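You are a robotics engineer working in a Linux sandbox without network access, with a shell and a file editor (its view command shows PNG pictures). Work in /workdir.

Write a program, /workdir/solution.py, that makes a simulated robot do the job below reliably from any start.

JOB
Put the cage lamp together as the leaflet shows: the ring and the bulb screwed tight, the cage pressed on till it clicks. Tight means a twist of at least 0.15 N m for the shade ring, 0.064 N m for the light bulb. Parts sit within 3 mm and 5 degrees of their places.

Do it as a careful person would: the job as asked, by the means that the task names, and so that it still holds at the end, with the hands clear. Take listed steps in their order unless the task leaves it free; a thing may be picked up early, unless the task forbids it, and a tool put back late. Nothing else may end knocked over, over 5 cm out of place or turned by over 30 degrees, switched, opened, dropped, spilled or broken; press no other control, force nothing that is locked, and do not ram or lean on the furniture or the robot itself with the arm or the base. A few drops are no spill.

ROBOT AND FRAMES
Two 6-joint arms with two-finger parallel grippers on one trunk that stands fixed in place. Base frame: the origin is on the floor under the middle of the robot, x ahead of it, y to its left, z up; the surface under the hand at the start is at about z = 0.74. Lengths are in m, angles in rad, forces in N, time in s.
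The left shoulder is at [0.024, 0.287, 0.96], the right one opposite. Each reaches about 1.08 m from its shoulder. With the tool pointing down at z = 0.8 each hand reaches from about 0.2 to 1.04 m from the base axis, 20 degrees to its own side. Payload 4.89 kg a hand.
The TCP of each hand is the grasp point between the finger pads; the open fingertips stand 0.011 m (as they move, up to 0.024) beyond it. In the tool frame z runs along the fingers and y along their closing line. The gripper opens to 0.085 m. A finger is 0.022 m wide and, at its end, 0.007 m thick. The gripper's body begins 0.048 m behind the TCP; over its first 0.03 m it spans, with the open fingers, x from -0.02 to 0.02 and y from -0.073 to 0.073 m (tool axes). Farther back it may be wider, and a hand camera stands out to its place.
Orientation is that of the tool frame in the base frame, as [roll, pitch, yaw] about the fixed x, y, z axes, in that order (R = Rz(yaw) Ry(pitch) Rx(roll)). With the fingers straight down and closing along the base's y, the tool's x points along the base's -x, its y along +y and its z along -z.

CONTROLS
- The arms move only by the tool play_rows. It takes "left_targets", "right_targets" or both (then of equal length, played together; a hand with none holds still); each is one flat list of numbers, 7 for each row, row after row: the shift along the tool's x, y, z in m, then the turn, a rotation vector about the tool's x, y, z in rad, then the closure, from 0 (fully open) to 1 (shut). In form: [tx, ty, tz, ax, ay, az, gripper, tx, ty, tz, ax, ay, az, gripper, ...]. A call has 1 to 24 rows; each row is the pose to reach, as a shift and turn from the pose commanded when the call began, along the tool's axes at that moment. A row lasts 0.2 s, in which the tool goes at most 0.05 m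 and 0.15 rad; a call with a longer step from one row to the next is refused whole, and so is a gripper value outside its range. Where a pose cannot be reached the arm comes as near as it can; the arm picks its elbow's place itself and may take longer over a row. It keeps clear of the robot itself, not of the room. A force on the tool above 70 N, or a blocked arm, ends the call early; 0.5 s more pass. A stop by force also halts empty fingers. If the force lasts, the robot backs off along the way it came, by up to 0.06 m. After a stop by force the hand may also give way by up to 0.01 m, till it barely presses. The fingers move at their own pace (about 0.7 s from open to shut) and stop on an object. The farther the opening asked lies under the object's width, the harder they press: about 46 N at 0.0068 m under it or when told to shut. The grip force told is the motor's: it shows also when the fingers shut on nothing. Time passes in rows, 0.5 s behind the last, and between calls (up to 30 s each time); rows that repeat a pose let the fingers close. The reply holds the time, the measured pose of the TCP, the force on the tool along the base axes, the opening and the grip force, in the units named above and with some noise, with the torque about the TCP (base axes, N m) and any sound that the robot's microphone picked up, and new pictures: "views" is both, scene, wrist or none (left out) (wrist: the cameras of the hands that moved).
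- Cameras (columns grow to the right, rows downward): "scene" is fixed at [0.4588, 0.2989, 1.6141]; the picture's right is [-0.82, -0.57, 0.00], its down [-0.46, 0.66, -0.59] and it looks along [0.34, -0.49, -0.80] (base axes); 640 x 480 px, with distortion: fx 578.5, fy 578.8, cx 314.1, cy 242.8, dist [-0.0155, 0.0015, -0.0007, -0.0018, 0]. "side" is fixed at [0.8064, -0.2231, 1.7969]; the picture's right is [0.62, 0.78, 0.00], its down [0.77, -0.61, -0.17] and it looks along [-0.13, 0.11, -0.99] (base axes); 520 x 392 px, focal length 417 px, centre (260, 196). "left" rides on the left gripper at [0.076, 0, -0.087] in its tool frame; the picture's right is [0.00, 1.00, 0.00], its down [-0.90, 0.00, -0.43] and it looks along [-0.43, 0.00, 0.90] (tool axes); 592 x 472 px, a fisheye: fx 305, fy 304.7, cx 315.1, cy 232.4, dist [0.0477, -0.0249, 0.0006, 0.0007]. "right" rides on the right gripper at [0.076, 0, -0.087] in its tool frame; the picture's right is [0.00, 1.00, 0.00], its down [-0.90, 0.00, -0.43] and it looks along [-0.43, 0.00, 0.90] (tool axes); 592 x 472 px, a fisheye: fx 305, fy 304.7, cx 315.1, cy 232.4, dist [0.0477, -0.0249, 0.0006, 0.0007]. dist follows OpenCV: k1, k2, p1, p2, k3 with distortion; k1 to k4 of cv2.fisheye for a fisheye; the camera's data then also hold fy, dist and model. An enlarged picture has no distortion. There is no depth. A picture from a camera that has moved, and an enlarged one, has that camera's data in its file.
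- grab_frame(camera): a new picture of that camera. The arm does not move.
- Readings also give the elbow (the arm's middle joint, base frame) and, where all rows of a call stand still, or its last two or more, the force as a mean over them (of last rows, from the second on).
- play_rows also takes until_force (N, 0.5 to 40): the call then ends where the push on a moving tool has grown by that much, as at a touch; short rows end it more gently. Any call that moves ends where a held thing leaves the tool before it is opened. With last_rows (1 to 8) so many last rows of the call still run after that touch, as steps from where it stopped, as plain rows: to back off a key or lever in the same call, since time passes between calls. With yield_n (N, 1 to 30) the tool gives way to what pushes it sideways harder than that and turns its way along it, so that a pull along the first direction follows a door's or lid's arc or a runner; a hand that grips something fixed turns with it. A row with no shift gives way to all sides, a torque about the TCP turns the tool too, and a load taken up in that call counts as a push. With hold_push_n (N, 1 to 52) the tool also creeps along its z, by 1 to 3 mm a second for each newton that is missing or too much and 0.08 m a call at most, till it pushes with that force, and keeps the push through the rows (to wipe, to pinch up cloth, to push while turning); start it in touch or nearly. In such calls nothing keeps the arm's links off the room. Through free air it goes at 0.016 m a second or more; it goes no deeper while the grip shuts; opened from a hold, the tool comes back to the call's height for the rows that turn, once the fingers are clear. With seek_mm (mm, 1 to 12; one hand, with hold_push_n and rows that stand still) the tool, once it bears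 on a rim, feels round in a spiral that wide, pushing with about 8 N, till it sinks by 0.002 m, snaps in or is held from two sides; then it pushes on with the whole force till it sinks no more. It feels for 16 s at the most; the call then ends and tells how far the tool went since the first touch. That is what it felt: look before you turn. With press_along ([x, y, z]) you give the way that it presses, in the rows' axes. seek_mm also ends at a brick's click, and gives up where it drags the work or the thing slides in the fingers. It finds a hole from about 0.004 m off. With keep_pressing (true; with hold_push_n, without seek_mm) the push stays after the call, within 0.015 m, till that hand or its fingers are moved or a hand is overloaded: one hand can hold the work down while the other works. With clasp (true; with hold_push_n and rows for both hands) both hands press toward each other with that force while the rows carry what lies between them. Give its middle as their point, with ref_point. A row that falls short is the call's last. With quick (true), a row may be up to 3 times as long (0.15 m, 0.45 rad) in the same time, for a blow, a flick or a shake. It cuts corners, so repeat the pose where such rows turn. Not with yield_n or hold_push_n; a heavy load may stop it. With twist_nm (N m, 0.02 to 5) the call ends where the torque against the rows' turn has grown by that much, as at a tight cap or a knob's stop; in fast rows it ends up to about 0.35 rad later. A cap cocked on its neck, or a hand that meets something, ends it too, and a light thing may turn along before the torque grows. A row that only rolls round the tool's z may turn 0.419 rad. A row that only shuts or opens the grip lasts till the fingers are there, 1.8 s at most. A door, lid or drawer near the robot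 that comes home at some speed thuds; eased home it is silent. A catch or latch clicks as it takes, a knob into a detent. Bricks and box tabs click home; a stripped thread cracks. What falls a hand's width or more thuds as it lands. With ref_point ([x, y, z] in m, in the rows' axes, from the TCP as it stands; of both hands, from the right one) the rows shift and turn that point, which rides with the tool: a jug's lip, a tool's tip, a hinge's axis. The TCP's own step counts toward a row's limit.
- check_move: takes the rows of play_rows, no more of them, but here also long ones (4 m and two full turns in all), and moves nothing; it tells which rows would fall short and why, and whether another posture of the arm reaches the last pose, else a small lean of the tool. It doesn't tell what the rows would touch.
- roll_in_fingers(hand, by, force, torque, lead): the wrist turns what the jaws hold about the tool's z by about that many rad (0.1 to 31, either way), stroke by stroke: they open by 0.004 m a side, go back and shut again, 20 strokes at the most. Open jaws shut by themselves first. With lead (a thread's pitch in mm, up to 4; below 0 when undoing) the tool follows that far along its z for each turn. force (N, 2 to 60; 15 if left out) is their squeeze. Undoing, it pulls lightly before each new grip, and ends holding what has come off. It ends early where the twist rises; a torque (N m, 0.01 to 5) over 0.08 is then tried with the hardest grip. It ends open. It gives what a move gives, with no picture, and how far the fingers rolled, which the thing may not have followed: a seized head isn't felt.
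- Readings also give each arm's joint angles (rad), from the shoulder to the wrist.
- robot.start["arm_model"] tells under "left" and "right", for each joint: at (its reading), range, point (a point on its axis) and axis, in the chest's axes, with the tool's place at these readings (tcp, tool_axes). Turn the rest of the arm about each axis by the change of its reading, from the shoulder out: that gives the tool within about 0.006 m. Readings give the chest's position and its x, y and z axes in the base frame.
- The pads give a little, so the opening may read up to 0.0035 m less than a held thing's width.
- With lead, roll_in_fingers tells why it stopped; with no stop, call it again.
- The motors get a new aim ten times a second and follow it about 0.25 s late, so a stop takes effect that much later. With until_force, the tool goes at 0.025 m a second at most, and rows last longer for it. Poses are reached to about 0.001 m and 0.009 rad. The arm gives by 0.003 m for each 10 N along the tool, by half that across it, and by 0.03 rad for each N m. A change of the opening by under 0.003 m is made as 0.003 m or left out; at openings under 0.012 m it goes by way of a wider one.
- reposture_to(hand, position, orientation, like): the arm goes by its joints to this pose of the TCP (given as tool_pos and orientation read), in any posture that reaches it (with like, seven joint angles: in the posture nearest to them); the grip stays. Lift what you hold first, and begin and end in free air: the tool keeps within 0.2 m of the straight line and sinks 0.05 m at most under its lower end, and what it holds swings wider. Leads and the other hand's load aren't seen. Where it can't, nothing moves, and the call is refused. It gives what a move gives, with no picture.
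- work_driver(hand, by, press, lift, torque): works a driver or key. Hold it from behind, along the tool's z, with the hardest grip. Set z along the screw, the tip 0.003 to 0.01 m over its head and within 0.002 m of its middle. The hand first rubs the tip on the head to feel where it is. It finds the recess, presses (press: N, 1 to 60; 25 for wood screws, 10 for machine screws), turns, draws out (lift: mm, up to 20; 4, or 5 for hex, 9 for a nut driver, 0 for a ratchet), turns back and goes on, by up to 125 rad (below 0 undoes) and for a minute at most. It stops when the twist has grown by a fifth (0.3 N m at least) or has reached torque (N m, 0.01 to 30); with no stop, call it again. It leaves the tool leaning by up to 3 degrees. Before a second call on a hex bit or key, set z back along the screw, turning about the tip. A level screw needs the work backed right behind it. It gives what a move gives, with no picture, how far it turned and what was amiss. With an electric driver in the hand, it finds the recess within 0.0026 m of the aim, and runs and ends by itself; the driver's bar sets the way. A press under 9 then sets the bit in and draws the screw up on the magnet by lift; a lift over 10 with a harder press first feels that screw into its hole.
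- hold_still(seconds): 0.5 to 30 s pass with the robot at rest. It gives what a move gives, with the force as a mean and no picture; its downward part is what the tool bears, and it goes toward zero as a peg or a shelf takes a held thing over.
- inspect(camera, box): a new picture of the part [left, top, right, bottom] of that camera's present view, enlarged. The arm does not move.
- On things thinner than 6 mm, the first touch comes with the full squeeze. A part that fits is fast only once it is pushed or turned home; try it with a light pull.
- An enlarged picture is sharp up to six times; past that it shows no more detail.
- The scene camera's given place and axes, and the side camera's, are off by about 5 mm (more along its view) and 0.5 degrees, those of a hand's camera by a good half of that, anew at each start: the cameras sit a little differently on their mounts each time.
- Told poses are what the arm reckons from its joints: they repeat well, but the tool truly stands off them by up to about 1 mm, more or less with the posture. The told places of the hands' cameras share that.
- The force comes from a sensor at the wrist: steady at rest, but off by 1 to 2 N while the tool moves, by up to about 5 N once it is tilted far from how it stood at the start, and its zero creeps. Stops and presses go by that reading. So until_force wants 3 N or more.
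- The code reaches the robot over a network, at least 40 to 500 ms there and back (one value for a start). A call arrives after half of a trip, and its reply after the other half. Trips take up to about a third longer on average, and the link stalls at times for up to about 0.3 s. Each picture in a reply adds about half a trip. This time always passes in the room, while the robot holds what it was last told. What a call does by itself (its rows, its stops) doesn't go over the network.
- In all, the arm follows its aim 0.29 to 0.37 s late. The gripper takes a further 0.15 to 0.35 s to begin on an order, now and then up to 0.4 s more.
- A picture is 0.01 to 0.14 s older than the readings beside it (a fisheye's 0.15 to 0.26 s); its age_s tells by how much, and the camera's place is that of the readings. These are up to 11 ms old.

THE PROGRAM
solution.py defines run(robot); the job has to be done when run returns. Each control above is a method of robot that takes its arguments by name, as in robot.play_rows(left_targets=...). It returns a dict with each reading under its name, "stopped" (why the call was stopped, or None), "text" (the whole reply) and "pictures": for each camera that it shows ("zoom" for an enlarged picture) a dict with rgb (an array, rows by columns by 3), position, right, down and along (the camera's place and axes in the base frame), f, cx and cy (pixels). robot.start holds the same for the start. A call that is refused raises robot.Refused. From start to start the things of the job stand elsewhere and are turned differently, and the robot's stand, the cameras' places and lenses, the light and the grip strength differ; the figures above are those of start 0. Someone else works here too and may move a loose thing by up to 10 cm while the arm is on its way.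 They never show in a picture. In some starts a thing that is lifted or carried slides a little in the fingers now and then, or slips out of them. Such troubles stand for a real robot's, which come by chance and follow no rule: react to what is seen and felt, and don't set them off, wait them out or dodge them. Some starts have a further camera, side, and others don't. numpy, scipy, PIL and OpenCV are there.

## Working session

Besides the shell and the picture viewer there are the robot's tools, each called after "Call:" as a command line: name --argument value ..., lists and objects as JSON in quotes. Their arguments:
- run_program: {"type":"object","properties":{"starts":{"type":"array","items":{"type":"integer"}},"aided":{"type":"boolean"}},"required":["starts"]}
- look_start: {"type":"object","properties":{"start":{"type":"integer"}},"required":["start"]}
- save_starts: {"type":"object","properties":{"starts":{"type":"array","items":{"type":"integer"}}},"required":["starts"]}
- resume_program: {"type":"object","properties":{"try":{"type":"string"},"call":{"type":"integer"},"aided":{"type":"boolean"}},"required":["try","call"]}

Start 0 reads:
clock: 0.0
left_tool_pos: [0.5393, 0.151, 1.0457]
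left_orientation: [3.142, 0.0, 3.141]
left_contact_force: [0.0, 0.0, 0.0]
left_torque: [0.0, 0.0, 0.0]
left_width: 0.0851
left_grip_force: 0.0
left_joint angles: [0.265, 0.124, 0.0, 1.688, 1.812, 1.571, 0.265]
left_elbow: [0.109, 0.3993, 1.382]
right_tool_pos: [0.6669, -0.4401, 1.0433]
right_orientation: [3.141, 0.0, 3.141]
right_contact_force: [0.0, 0.0, 0.0]
right_torque: [0.0, 0.0, 0.0]
right_width: 0.0851
right_grip_force: 0.1
right_joint angles: [-0.255, 0.262, 0.0, 1.529, 1.791, 1.571, -0.255]
right_elbow: [0.1679, -0.4411, 1.3711]
chest position: [0.0, 0.0002, 0.9599]
chest axes: [[1.0, 0.0, 0.0], [0.0, 1.0, 0.0], [0.0, 0.0, 1.0]]
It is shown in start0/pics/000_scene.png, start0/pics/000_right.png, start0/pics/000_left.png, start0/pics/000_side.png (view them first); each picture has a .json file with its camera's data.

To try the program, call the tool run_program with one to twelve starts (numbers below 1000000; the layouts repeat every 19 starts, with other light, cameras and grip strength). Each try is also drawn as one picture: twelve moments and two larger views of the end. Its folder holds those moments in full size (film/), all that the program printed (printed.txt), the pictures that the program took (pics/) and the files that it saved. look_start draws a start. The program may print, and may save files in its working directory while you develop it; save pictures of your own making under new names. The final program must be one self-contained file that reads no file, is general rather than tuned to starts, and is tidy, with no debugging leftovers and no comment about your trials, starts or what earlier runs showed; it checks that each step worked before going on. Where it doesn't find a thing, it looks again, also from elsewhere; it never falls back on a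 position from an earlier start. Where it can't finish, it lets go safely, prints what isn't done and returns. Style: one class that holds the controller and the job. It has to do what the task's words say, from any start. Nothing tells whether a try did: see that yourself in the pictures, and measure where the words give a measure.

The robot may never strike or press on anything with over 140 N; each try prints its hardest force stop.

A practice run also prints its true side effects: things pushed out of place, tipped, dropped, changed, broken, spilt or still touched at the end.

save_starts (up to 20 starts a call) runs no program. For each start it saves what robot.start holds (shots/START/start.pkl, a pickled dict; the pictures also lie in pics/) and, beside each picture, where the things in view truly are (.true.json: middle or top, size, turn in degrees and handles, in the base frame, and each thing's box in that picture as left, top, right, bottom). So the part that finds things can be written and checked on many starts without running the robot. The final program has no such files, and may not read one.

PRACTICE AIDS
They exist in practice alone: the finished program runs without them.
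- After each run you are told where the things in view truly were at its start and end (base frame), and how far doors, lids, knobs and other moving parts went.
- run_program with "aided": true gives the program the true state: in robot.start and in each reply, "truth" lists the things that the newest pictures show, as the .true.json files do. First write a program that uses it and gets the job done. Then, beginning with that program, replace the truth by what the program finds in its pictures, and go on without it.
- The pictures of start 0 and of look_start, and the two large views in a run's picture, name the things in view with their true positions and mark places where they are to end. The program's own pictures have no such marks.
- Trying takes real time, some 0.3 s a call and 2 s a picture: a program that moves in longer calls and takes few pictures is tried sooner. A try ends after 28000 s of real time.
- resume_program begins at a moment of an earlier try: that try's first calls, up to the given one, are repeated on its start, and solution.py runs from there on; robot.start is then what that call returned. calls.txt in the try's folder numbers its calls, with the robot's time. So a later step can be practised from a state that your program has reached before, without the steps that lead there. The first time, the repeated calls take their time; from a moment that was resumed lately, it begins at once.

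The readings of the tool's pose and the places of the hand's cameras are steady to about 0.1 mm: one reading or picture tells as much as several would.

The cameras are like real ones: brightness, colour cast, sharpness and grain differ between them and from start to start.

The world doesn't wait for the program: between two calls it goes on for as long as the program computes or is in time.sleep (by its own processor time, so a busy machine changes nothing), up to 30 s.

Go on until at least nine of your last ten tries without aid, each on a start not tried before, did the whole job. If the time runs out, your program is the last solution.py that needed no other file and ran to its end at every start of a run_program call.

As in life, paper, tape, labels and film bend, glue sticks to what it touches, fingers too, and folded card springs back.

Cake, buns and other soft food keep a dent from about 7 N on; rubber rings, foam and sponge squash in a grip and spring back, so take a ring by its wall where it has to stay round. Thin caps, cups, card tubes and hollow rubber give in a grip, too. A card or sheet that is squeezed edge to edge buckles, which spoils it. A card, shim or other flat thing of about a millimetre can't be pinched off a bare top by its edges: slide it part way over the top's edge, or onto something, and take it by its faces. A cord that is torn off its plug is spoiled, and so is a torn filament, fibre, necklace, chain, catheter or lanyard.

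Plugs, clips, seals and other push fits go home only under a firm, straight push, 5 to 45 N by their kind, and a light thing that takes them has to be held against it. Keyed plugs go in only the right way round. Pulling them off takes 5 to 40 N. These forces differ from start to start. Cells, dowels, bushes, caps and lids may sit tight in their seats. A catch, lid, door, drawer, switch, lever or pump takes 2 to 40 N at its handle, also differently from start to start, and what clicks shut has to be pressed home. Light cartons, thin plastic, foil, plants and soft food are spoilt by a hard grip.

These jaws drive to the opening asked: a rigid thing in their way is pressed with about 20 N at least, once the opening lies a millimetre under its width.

```bash
cd /workdir; ls -laR . | head -50; cat start0/pics/*.json; nproc; free -g; python3 -c "import cv2, scipy, numpy; print(cv2.__version__, scipy.__version__, numpy.__version__)"; python3 --version
```

```text
.:
total 16
drwxr-xr-x  4 agent agent 4096 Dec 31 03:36 .
drwxr-xr-x 22 root  root  4096 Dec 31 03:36 ..
drwxr-xr-x  2 agent agent 4096 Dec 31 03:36 pics
drwxr-xr-x  3 agent agent 4096 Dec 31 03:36 start0

./pics:
total 8
drwxr-xr-x 2 agent agent 4096 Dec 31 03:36 .
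drwxr-xr-x 4 agent agent 4096 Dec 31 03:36 ..

./start0:
total 12
drwxr-xr-x 3 agent agent 4096 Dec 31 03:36 .
drwxr-xr-x 4 agent agent 4096 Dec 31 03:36 ..
drwxr-xr-x 2 agent agent 4096 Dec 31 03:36 pics

./start0/pics:
total 1504
drwxr-xr-x 2 agent agent   4096 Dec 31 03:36 .
drwxr-xr-x 3 agent agent   4096 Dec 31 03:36 ..
-rw-r--r-- 1 agent agent    273 Jan  1  1970 000_left.json
-rw-r--r-- 1 agent agent 340000 Jan  1  1970 000_left.png
-rw-r--r-- 1 agent agent    273 Jan  1  1970 000_right.json
-rw-r--r-- 1 agent agent 356684 Jan  1  1970 000_right.png
-rw-r--r-- 1 agent agent    278 Jan  1  1970 000_scene.json
-rw-r--r-- 1 agent agent 480725 Jan  1  1970 000_scene.png
-rw-r--r-- 1 agent agent    198 Jan  1  1970 000_side.json
-rw-r--r-- 1 agent agent 326529 Jan  1  1970 000_side.png
{"position": [0.4634, 0.1502, 1.1329], "right": [0.0006, 1.0, -0.0004], "down": [0.9031, -0.0004, 0.4294], "along": [0.4294, -0.0006, -0.9031], "f": 305.0, "cx": 315.1, "cy": 232.4, "fy": 304.7, "dist": [0.0477, -0.0249, 0.0006, 0.0007], "model": "fisheye", "age_s": 0.231}{"position": [0.5903, -0.4393, 1.1291], "right": [0.0007, 1.0, 0.0001], "down": [0.9029, -0.0006, 0.4299], "along": [0.4299, -0.0002, -0.9029], "f": 305.0, "cx": 315.1, "cy": 232.4, "fy": 304.7, "dist": [0.0477, -0.0249, 0.0006, 0.0007], "model": "fisheye", "age_s": 0.165}{"position": [0.4588, 0.2989, 1.6141], "right": [-0.8213, -0.5705, 0.0], "down": [-0.4589, 0.6605, -0.5943], "along": [0.339, -0.4881, -0.8043], "f": 578.5, "cx": 314.1, "cy": 242.8, "fy": 578.8, "dist": [-0.0155, 0.0015, -0.0007, -0.0018, 0], "model": "radial", "age_s": 0.045}{"position": [0.8064, -0.2231, 1.7969], "right": [0.6226, 0.7826, 0.0], "down": [0.7712, -0.6135, -0.1701], "along": [-0.1331, 0.1059, -0.9854], "f": 417.1, "cx": 260.0, "cy": 196.0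, "age_s": 0.071}2
               total        used        free      shared  buff/cache   available
Mem:               3           0           3           0           0           3
Swap:              0           0           0
4.12.0 1.16.1 2.3.5
Python 3.13.15
```

View /workdir/start0/pics/000_scene.png

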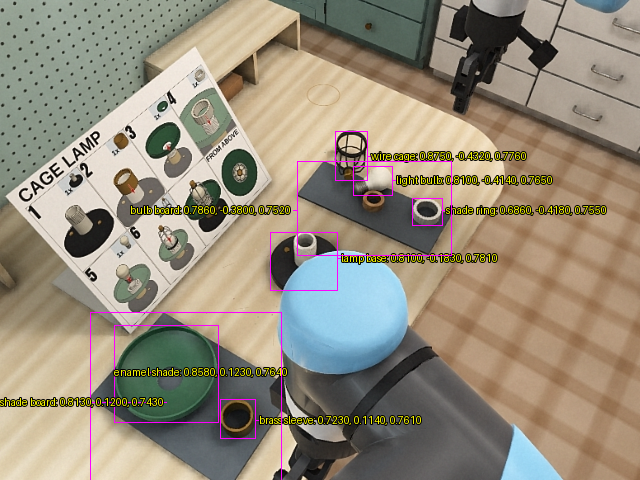

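View /workdir/start0/pics/000_right.png

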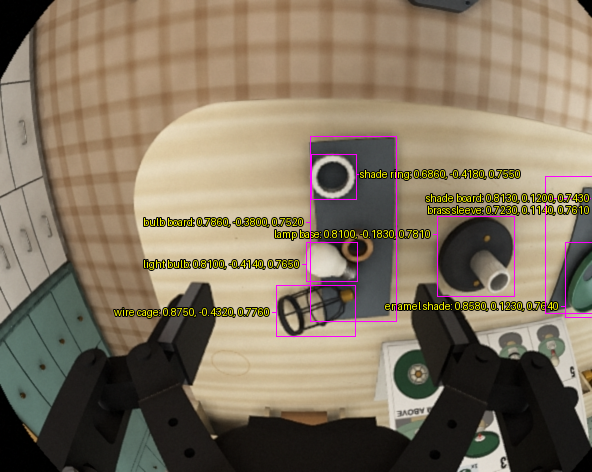

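View /workdir/start0/pics/000_left.png

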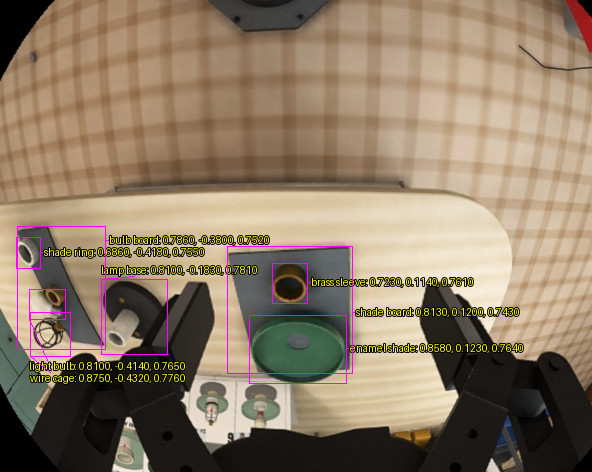

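View /workdir/start0/pics/000_side.png

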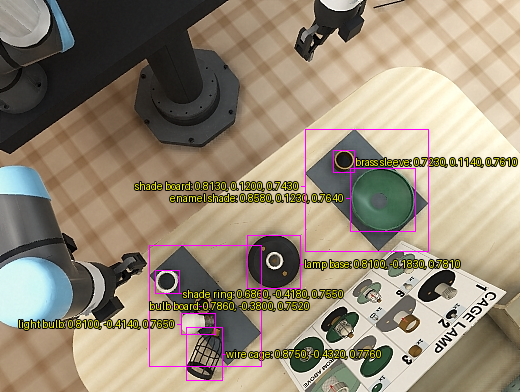

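Call:
save_starts --starts '[0,1,2,3,4,5,6,7,8,9,10,11,12,13,14,15,16,17,18]'

```text
shots/0: start.pkl, pics/000_scene.true.json, pics/000_right.true.json, pics/000_left.true.json, pics/000_side.true.json
shots/1: start.pkl, pics/000_scene.true.json, pics/000_right.true.json, pics/000_left.true.json, pics/000_side.true.json
shots/2: start.pkl, pics/000_scene.true.json, pics/000_right.true.json, pics/000_left.true.json, pics/000_side.true.json
shots/3: start.pkl, pics/000_scene.true.json, pics/000_right.true.json, pics/000_left.true.json, pics/000_side.true.json
shots/4: start.pkl, pics/000_scene.true.json, pics/000_right.true.json, pics/000_left.true.json, pics/000_side.true.json
shots/5: start.pkl, pics/000_scene.true.json, pics/000_right.true.json, pics/000_left.true.json, pics/000_side.true.json
shots/6: start.pkl, pics/000_scene.true.json, pics/000_right.true.json, pics/000_left.true.json, pics/000_side.true.json
shots/7: start.pkl, pics/000_scene.true.json, pics/000_right.true.json, pics/000_left.true.json, pics/000_side.true.json
shots/8: start.pkl, pics/000_scene.true.json, pics/000_right.true.json, pics/000_left.true.json, pics/000_side.true.json
shots/9: start.pkl, pics/000_scene.true.json, pics/000_right.true.json, pics/000_left.true.json, pics/000_side.true.json
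shots/10: start.pkl, pics/000_scene.true.json, pics/000_right.true.json, pics/000_left.true.json, pics/000_side.true.json
shots/11: start.pkl, pics/000_scene.true.json, pics/000_right.true.json, pics/000_left.true.json, pics/000_side.true.json
shots/12: start.pkl, pics/000_scene.true.json, pics/000_right.true.json, pics/000_left.true.json, pics/000_side.true.json
shots/13: start.pkl, pics/000_scene.true.json, pics/000_right.true.json, pics/000_left.true.json, pics/000_side.true.json
shots/14: start.pkl, pics/000_scene.true.json, pics/000_right.true.json, pics/000_left.true.json, pics/000_side.true.json
shots/15: start.pkl, pics/000_scene.true.json, pics/000_right.true.json, pics/000_left.true.json, pics/000_side.true.json
shots/16: start.pkl, pics/000_scene.true.json, pics/000_right.true.json, pics/000_left.true.json, pics/000_side.true.json
shots/17: start.pkl, pics/000_scene.true.json, pics/000_right.true.json, pics/000_left.true.json, pics/000_side.true.json
shots/18: start.pkl, pics/000_scene.true.json, pics/000_right.true.json, pics/000_left.true.json, pics/000_side.true.json
```

```bash
cd /workdir; cat > solution.py <<'EOF'
import numpy as np
from PIL import Image
def run(robot):
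    print({k:(v if k not in('pictures',) else list(v)) for k,v in robot.start.items()})
    r=robot.inspect(camera="scene", box=[0,40,290,340])
    print(r['text'])
    print({k:(v if k!='rgb' else v.shape) for k,v in r['pictures']['zoom'].items()})
    for b in ([10,130,150,270],[100,50,240,190],[70,200,210,340],[160,110,300,250],[320,120,460,260],[260,210,360,300],[100,310,270,450]):
        r=robot.inspect(camera="scene", box=b)
    r=robot.inspect(camera="right", box=[270,140,400,340])
    r=robot.inspect(camera="right", box=[420,200,530,310])
    r=robot.inspect(camera="left", box=[230,240,360,390])
EOF
```

```text
(no output)
```

Call:
run_program --starts '[0]' --aided true

```text
start 0: the program ran to its end; ended at 2 s after 11 calls; force stops 0; side effects: none; picture: runs/002_start0/film.png
truly, at the start (base frame, m): lamp base middle [0.81, -0.183, 0.781], turned -177.0 degrees; brass sleeve middle [0.723, 0.114, 0.761], turned -86.0 degrees; enamel shade middle [0.858, 0.123, 0.764], turned -86.0 degrees; shade ring middle [0.686, -0.418, 0.755], turned -16.0 degrees; light bulb middle [0.81, -0.414, 0.765], turned 4.0 degrees; wire cage middle [0.875, -0.432, 0.776], turned -152.0 degrees; bulb board middle [0.786, -0.38, 0.752], turned -85.0 degrees; shade board middle [0.813, 0.12, 0.743], turned -86.0 degrees
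truly, at the end (base frame, m): lamp base middle [0.81, -0.183, 0.781], turned -177.0 degrees; brass sleeve middle [0.723, 0.114, 0.761], turned -86.0 degrees; enamel shade middle [0.858, 0.123, 0.764], turned -86.0 degrees; shade ring middle [0.686, -0.418, 0.755], turned -16.0 degrees; light bulb middle [0.81, -0.414, 0.765], turned 4.0 degrees; wire cage middle [0.875, -0.432, 0.776], turned -152.0 degrees; bulb board middle [0.786, -0.38, 0.752], turned -85.0 degrees; shade board middle [0.813, 0.12, 0.743], turned -86.0 degrees
018], 'yaw': -16.0, 'tilt': 0, 'foot_top_z': [0.746, 0.764]}, {'name': 'light bulb', 'centre': [0.81, -0.414, 0.765], 'size': [0.046, 0.046, 0.08], 'yaw': 4.0, 'tilt': 78, 'foot_top_z': [0.729, 0.801]}, {'name': 'wire cage', 'centre': [0.875, -0.432, 0.776], 'size': [0.066, 0.066, 0.109], 'yaw': -152.0, 'tilt': 85, 'foot_top_z': [0.733, 0.82]}, {'name': 'bulb board', 'centre': [0.786, -0.38, 0.752], 'size': [0.11, 0.29, 0.024], 'yaw': -85.0, 'tilt': 0, 'foot_top_z': [0.74, 0.764]}, {'name': 'shade board', 'centre': [0.813, 0.12, 0.743], 'size': [0.18, 0.27, 0.006], 'yaw': -86.0, 'tilt': 0, 'foot_top_z': [0.74, 0.746]}], 'pictures': ['scene', 'right', 'left', 'side'], 'arm_model': {'left': {'at': [0.26512, 0.12444, 0.0, 1.68808, 1.81218, 1.57045, 0.26494], 'range': [[-2.96706, 2.96706], [-1.65806, 1.95477], [0.0, 0.0], [0.03491, 2.86234], [-1.15192, 4.76475], [-2.96706, 2.96706], [-3.05433, 3.05433]], 'point': [[0.06, 0.42, 0.0], [0.0238, 0.2868, 0.0], [0.0238, 0.2868, 0.0], [0.1091, 0.3994, 0.4217], [0.4764, 0.2997, 0.3278], [0.4431, 0.1771, 0.3278], [0.5395, 0.1509, 0.2278]], 'axis': [[0.0, 0.0, -1.0], [0.2621, 0.965, 0.0], [0.0, 0.0, 0.0], [0.2621, 0.965, 0.0], [-0.2621, -0.965, 0.0], [0.965, -0.2621, -0.0005], [0.0006, 0.0002, 1.0]], 'slides':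 [False, False, False, False, False, False, False], 'tcp': [0.5395, 0.1509, 0.0857], 'tool_axes': [[-1.0, 0.0002, 0.0006], [0.0002, 1.0, -0.0002], [-0.0006, -0.0002, -1.0]]}, 'right': {'at': [-0.25552, 0.2611, 0.0, 1.52943, 1.79071, 1.57062, -0.25499], 'range': [[-2.96706, 2.96706], [-1.65806, 1.95477], [0.0, 0.0], [0.03491, 2.86234], [-1.15192, 4.76475], [-2.96706, 2.96706], [-3.05433, 3.05433]], 'point': [[0.06, -0.42, 0.0], [0.0949, -0.2865, 0.0], [0.0949, -0.2865, 0.0], [0.1679, -0.441, 0.4106], [0.5381, -0.5376, 0.3251], [0.5702, -0.4148, 0.3251], [0.667, -0.44, 0.2251]], 'axis': [[0.0, 0.0, 1.0], [0.2527, 0.9675, 0.0], [0.0, 0.0, 0.0], [0.2527, 0.9675, 0.0], [-0.2527, -0.9675, 0.0], [-0.9675, 0.2527, -0.0001], [0.0001, 0.0001, -1.0]], 'slides': [False, False, False, False, False, False, False], 'tcp': [0.667, -0.44, 0.0831], 'tool_axes': [[-1.0, 0.0005, -0.0001], [0.0005, 1.0, 0.0001], [0.0001, 0.0001, -1.0]]}}}
1.60 times; it has an f, cx and cy of its own
{'position': array([0.4588, 0.2989, 1.6141]), 'right': array([-0.8213, -0.5705,  0.    ]), 'down': array([-0.4589,  0.6605, -0.5943]), 'along': array([ 0.339 , -0.4881, -0.8043]), 'f': 922.8, 'cx': 526.6, 'cy': 324.2, 'age_s': 0.058, 'rgb': (480, 640, 3)}
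```

```bash
cd /workdir; ls -R runs | head -60; cat runs/002_start0/calls.txt; head -c 3000 runs/002_start0/printed.txt; echo; cat shots/0/pics/000_scene.true.json
```

```text
runs:
002_start0

runs/002_start0:
calls.txt
film
film.png
pics
printed.txt
solution.py

runs/002_start0/film:
00_0s.png
01_0s.png
02_0s.png
03_0s.png
04_0s.png
05_0s.png
06_2s.png
07_2s.png
08_2s.png
09_2s.png
10_2s.png
11_2s.png

runs/002_start0/pics:
000_left.json
000_left.png
000_right.json
000_right.png
000_scene.json
000_scene.png
000_side.json
000_side.png
001_zoom.json
001_zoom.png
002_zoom.json
002_zoom.png
003_zoom.json
003_zoom.png
004_zoom.json
004_zoom.png
005_zoom.json
005_zoom.png
006_zoom.json
006_zoom.png
007_zoom.json
007_zoom.png
008_zoom.json
008_zoom.png
009_zoom.json
009_zoom.png
010_zoom.json
010_zoom.png
011_zoom.json
011_zoom.png
1 0.1 s inspect
2 0.2 s inspect
3 0.3 s inspect
4 0.5 s inspect
5 0.6 s inspect
6 0.7 s inspect
7 0.9 s inspect
8 1.1 s inspect
9 1.3 s inspect
10 1.4 s inspect
11 1.6 s inspect
{'stopped': None, 'text': 'clock: 0.0\nleft_tool_pos: [0.5393, 0.151, 1.0457]\nleft_orientation: [3.142, 0.0, 3.141]\nleft_contact_force: [0.0, 0.0, 0.0]\nleft_torque: [0.0, 0.0, 0.0]\nleft_width: 0.0851\nleft_grip_force: 0.0\nleft_joint angles: [0.265, 0.124, 0.0, 1.688, 1.812, 1.571, 0.265]\nleft_elbow: [0.109, 0.3993, 1.382]\nright_tool_pos: [0.6669, -0.4401, 1.0433]\nright_orientation: [3.141, 0.0, 3.141]\nright_contact_force: [0.0, 0.0, 0.0]\nright_torque: [0.0, 0.0, 0.0]\nright_width: 0.0851\nright_grip_force: 0.1\nright_joint angles: [-0.255, 0.262, 0.0, 1.529, 1.791, 1.571, -0.255]\nright_elbow: [0.1679, -0.4411, 1.3711]\nchest position: [0.0, 0.0002, 0.9599]\nchest axes: [[1.0, 0.0, 0.0], [0.0, 1.0, 0.0], [0.0, 0.0, 1.0]]', 'clock': 0.0, 'left_tool_pos': [0.5393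, 0.151, 1.0457], 'left_orientation': [3.142, 0.0, 3.141], 'left_contact_force': [0.0, 0.0, 0.0], 'left_torque': [0.0, 0.0, 0.0], 'left_width': 0.0851, 'left_grip_force': 0.0, 'left_joint angles': [0.265, 0.124, 0.0, 1.688, 1.812, 1.571, 0.265], 'left_elbow': [0.109, 0.3993, 1.382], 'right_tool_pos': [0.6669, -0.4401, 1.0433], 'right_orientation': [3.141, 0.0, 3.141], 'right_contact_force': [0.0, 0.0, 0.0], 'right_torque': [0.0, 0.0, 0.0], 'right_width': 0.0851, 'right_grip_force': 0.1, 'right_joint angles': [-0.255, 0.262, 0.0, 1.529, 1.791, 1.571, -0.255], 'right_elbow': [0.1679, -0.4411, 1.3711], 'chest position': [0.0, 0.0002, 0.9599], 'chest axes': [[1.0, 0.0, 0.0], [0.0, 1.0, 0.0], [0.0, 0.0, 1.0]], 'truth': [{'name': 'lamp base', 'centre': [0.81, -0.183, 0.781], 'size': [0.13, 0.13, 0.082], 'yaw': -177.0, 'tilt': 0, 'foot_top_z': [0.74, 0.822]}, {'name': 'brass sleeve', 'centre': [0.723, 0.114, 0.761], 'size': [0.049, 0.049, 0.03], 'yaw': -86.0, 'tilt': 0, 'foot_top_z': [0.746, 0.776]}, {'name': 'enamel shade', 'centre': [0.858, 0.123, 0.764], 'size': [0.156, 0.156, 0.037], 'yaw': -86.0, 'tilt': 0, 'foot_top_z': [0.746, 0.783]}, {'name': 'shade ring', 'centre': [0.686, -0.418, 0.755], 'size': [0.054, 0.054, 0.018], 'yaw': -16.0, 'tilt': 0, 'foot_top_z': [0.746, 0.764]}, {'name': 'light bulb', 'centre': [0.81, -0.414, 0.765], 'size': [0.046, 0.046, 0.08], 'yaw': 4.0, 'tilt': 78, 'foot_top_z': [0.729, 0.801]}, {'name': 'wire cage', 'centre': [0.875, -0.432, 0.776], 'size': [0.066, 0.066, 0.109], 'yaw': -152.0, 'tilt': 85, 'foot_top_z': [0.733, 0.82]}, {'name': 'bulb board', 'centre': [0.786, -0.38, 0.752], 'size': [0.11, 0.29, 0.024], 'yaw': -85.0, 'tilt': 0, 'foot_top_z': [0.74, 0.764]}, {'name': 'shade board', 'centre': [0.813, 0.12, 0.743], 'size': [0.18, 0.27, 0.006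], 'yaw': -86.0, 'tilt': 0, 'foot_top_z': [0.74, 0.746]}], 'pictures': ['scene', 'right', 'left', 'side'], 'arm_model': {'left': {'at': [0.26512, 0.12444, 0.0, 1.68808, 1.81218, 1.57045, 0.26494], 'range': [[-2.96706, 2.96706], [-1.65806, 1.95477], [0.0, 0.0], [0.03491, 2.86234], [-1.15192, 4.76475], [-2.96706, 2.96706], [-3.05433, 3.05433]], 'point': [[0.06, 0.42, 0.0], [0.0238, 0.2868, 0.0], [0.0238, 0.2868, 
{"time_s": 0.0, "things": [{"name": "lamp base", "centre": [0.81, -0.183, 0.781], "size": [0.13, 0.13, 0.082], "yaw": -177.0, "tilt": 0, "foot_top_z": [0.74, 0.822], "box": [270, 232, 337, 290]}, {"name": "brass sleeve", "centre": [0.723, 0.114, 0.761], "size": [0.049, 0.049, 0.03], "yaw": -86.0, "tilt": 0, "foot_top_z": [0.746, 0.776], "box": [220, 399, 255, 438]}, {"name": "enamel shade", "centre": [0.858, 0.123, 0.764], "size": [0.156, 0.156, 0.037], "yaw": -86.0, "tilt": 0, "foot_top_z": [0.746, 0.783], "box": [114, 325, 218, 422]}, {"name": "shade ring", "centre": [0.686, -0.418, 0.755], "size": [0.054, 0.054, 0.018], "yaw": -16.0, "tilt": 0, "foot_top_z": [0.746, 0.764], "box": [412, 198, 442, 225]}, {"name": "light bulb", "centre": [0.81, -0.414, 0.765], "size": [0.046, 0.046, 0.08], "yaw": 4.0, "tilt": 78, "foot_top_z": [0.729, 0.801], "box": [353, 166, 392, 195]}, {"name": "wire cage", "centre": [0.875, -0.432, 0.776], "size": [0.066, 0.066, 0.109], "yaw": -152.0, "tilt": 85, "foot_top_z": [0.733, 0.82], "box": [335, 131, 367, 180]}, {"name": "bulb board", "centre": [0.786, -0.38, 0.752], "size": [0.11, 0.29, 0.024], "yaw": -85.0, "tilt": 0, "foot_top_z": [0.74, 0.764], "box": [297, 161, 451, 255]}, {"name": "shade board", "centre": [0.813, 0.12, 0.743], "size": [0.18, 0.27, 0.006], "yaw": -86.0, "tilt": 0, "foot_top_z": [0.74, 0.746], "box": [90, 312, 281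, 490]}]}
```

View /workdir/runs/002_start0/pics/001_zoom.png

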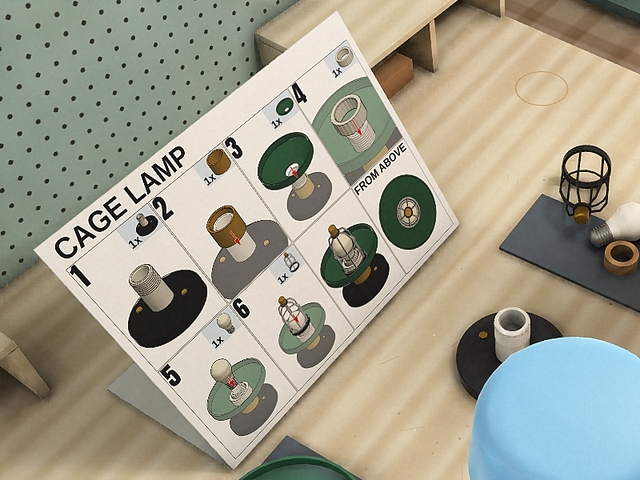

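```bash
cd /workdir; mkdir -p v; cat > mont.py <<'EOF'
import sys
from PIL import Image
def mont(files,out,cols=2,scale=1.0):
    ims=[Image.open(f).convert('RGB') if isinstance(f,str) else Image.fromarray(f) for f in files]
    if scale!=1: ims=[i.resize((int(i.width*scale),int(i.height*scale)),Image.LANCZOS) for i in ims]
    w=max(i.width for i in ims);h=max(i.height for i in ims)
    rows=(len(ims)+cols-1)//cols
    M=Image.new('RGB',(w*cols,h*rows))
    for k,i in enumerate(ims): M.paste(i,((k%cols)*w,(k//cols)*h))
    M.save(out)
if __name__=='__main__':
    mont(sys.argv[4:],sys.argv[1],int(sys.argv[2]),float(sys.argv[3]))
EOF
P=runs/002_start0/pics; python3 mont.py v/a.png 2 1 $P/00{2,3,4,5}_zoom.png; python3 mont.py v/b.png 3 0.9 $P/00{6,7,8,9}_zoom.png $P/01{0,1}_zoom.png
```

```text
(no output)
```

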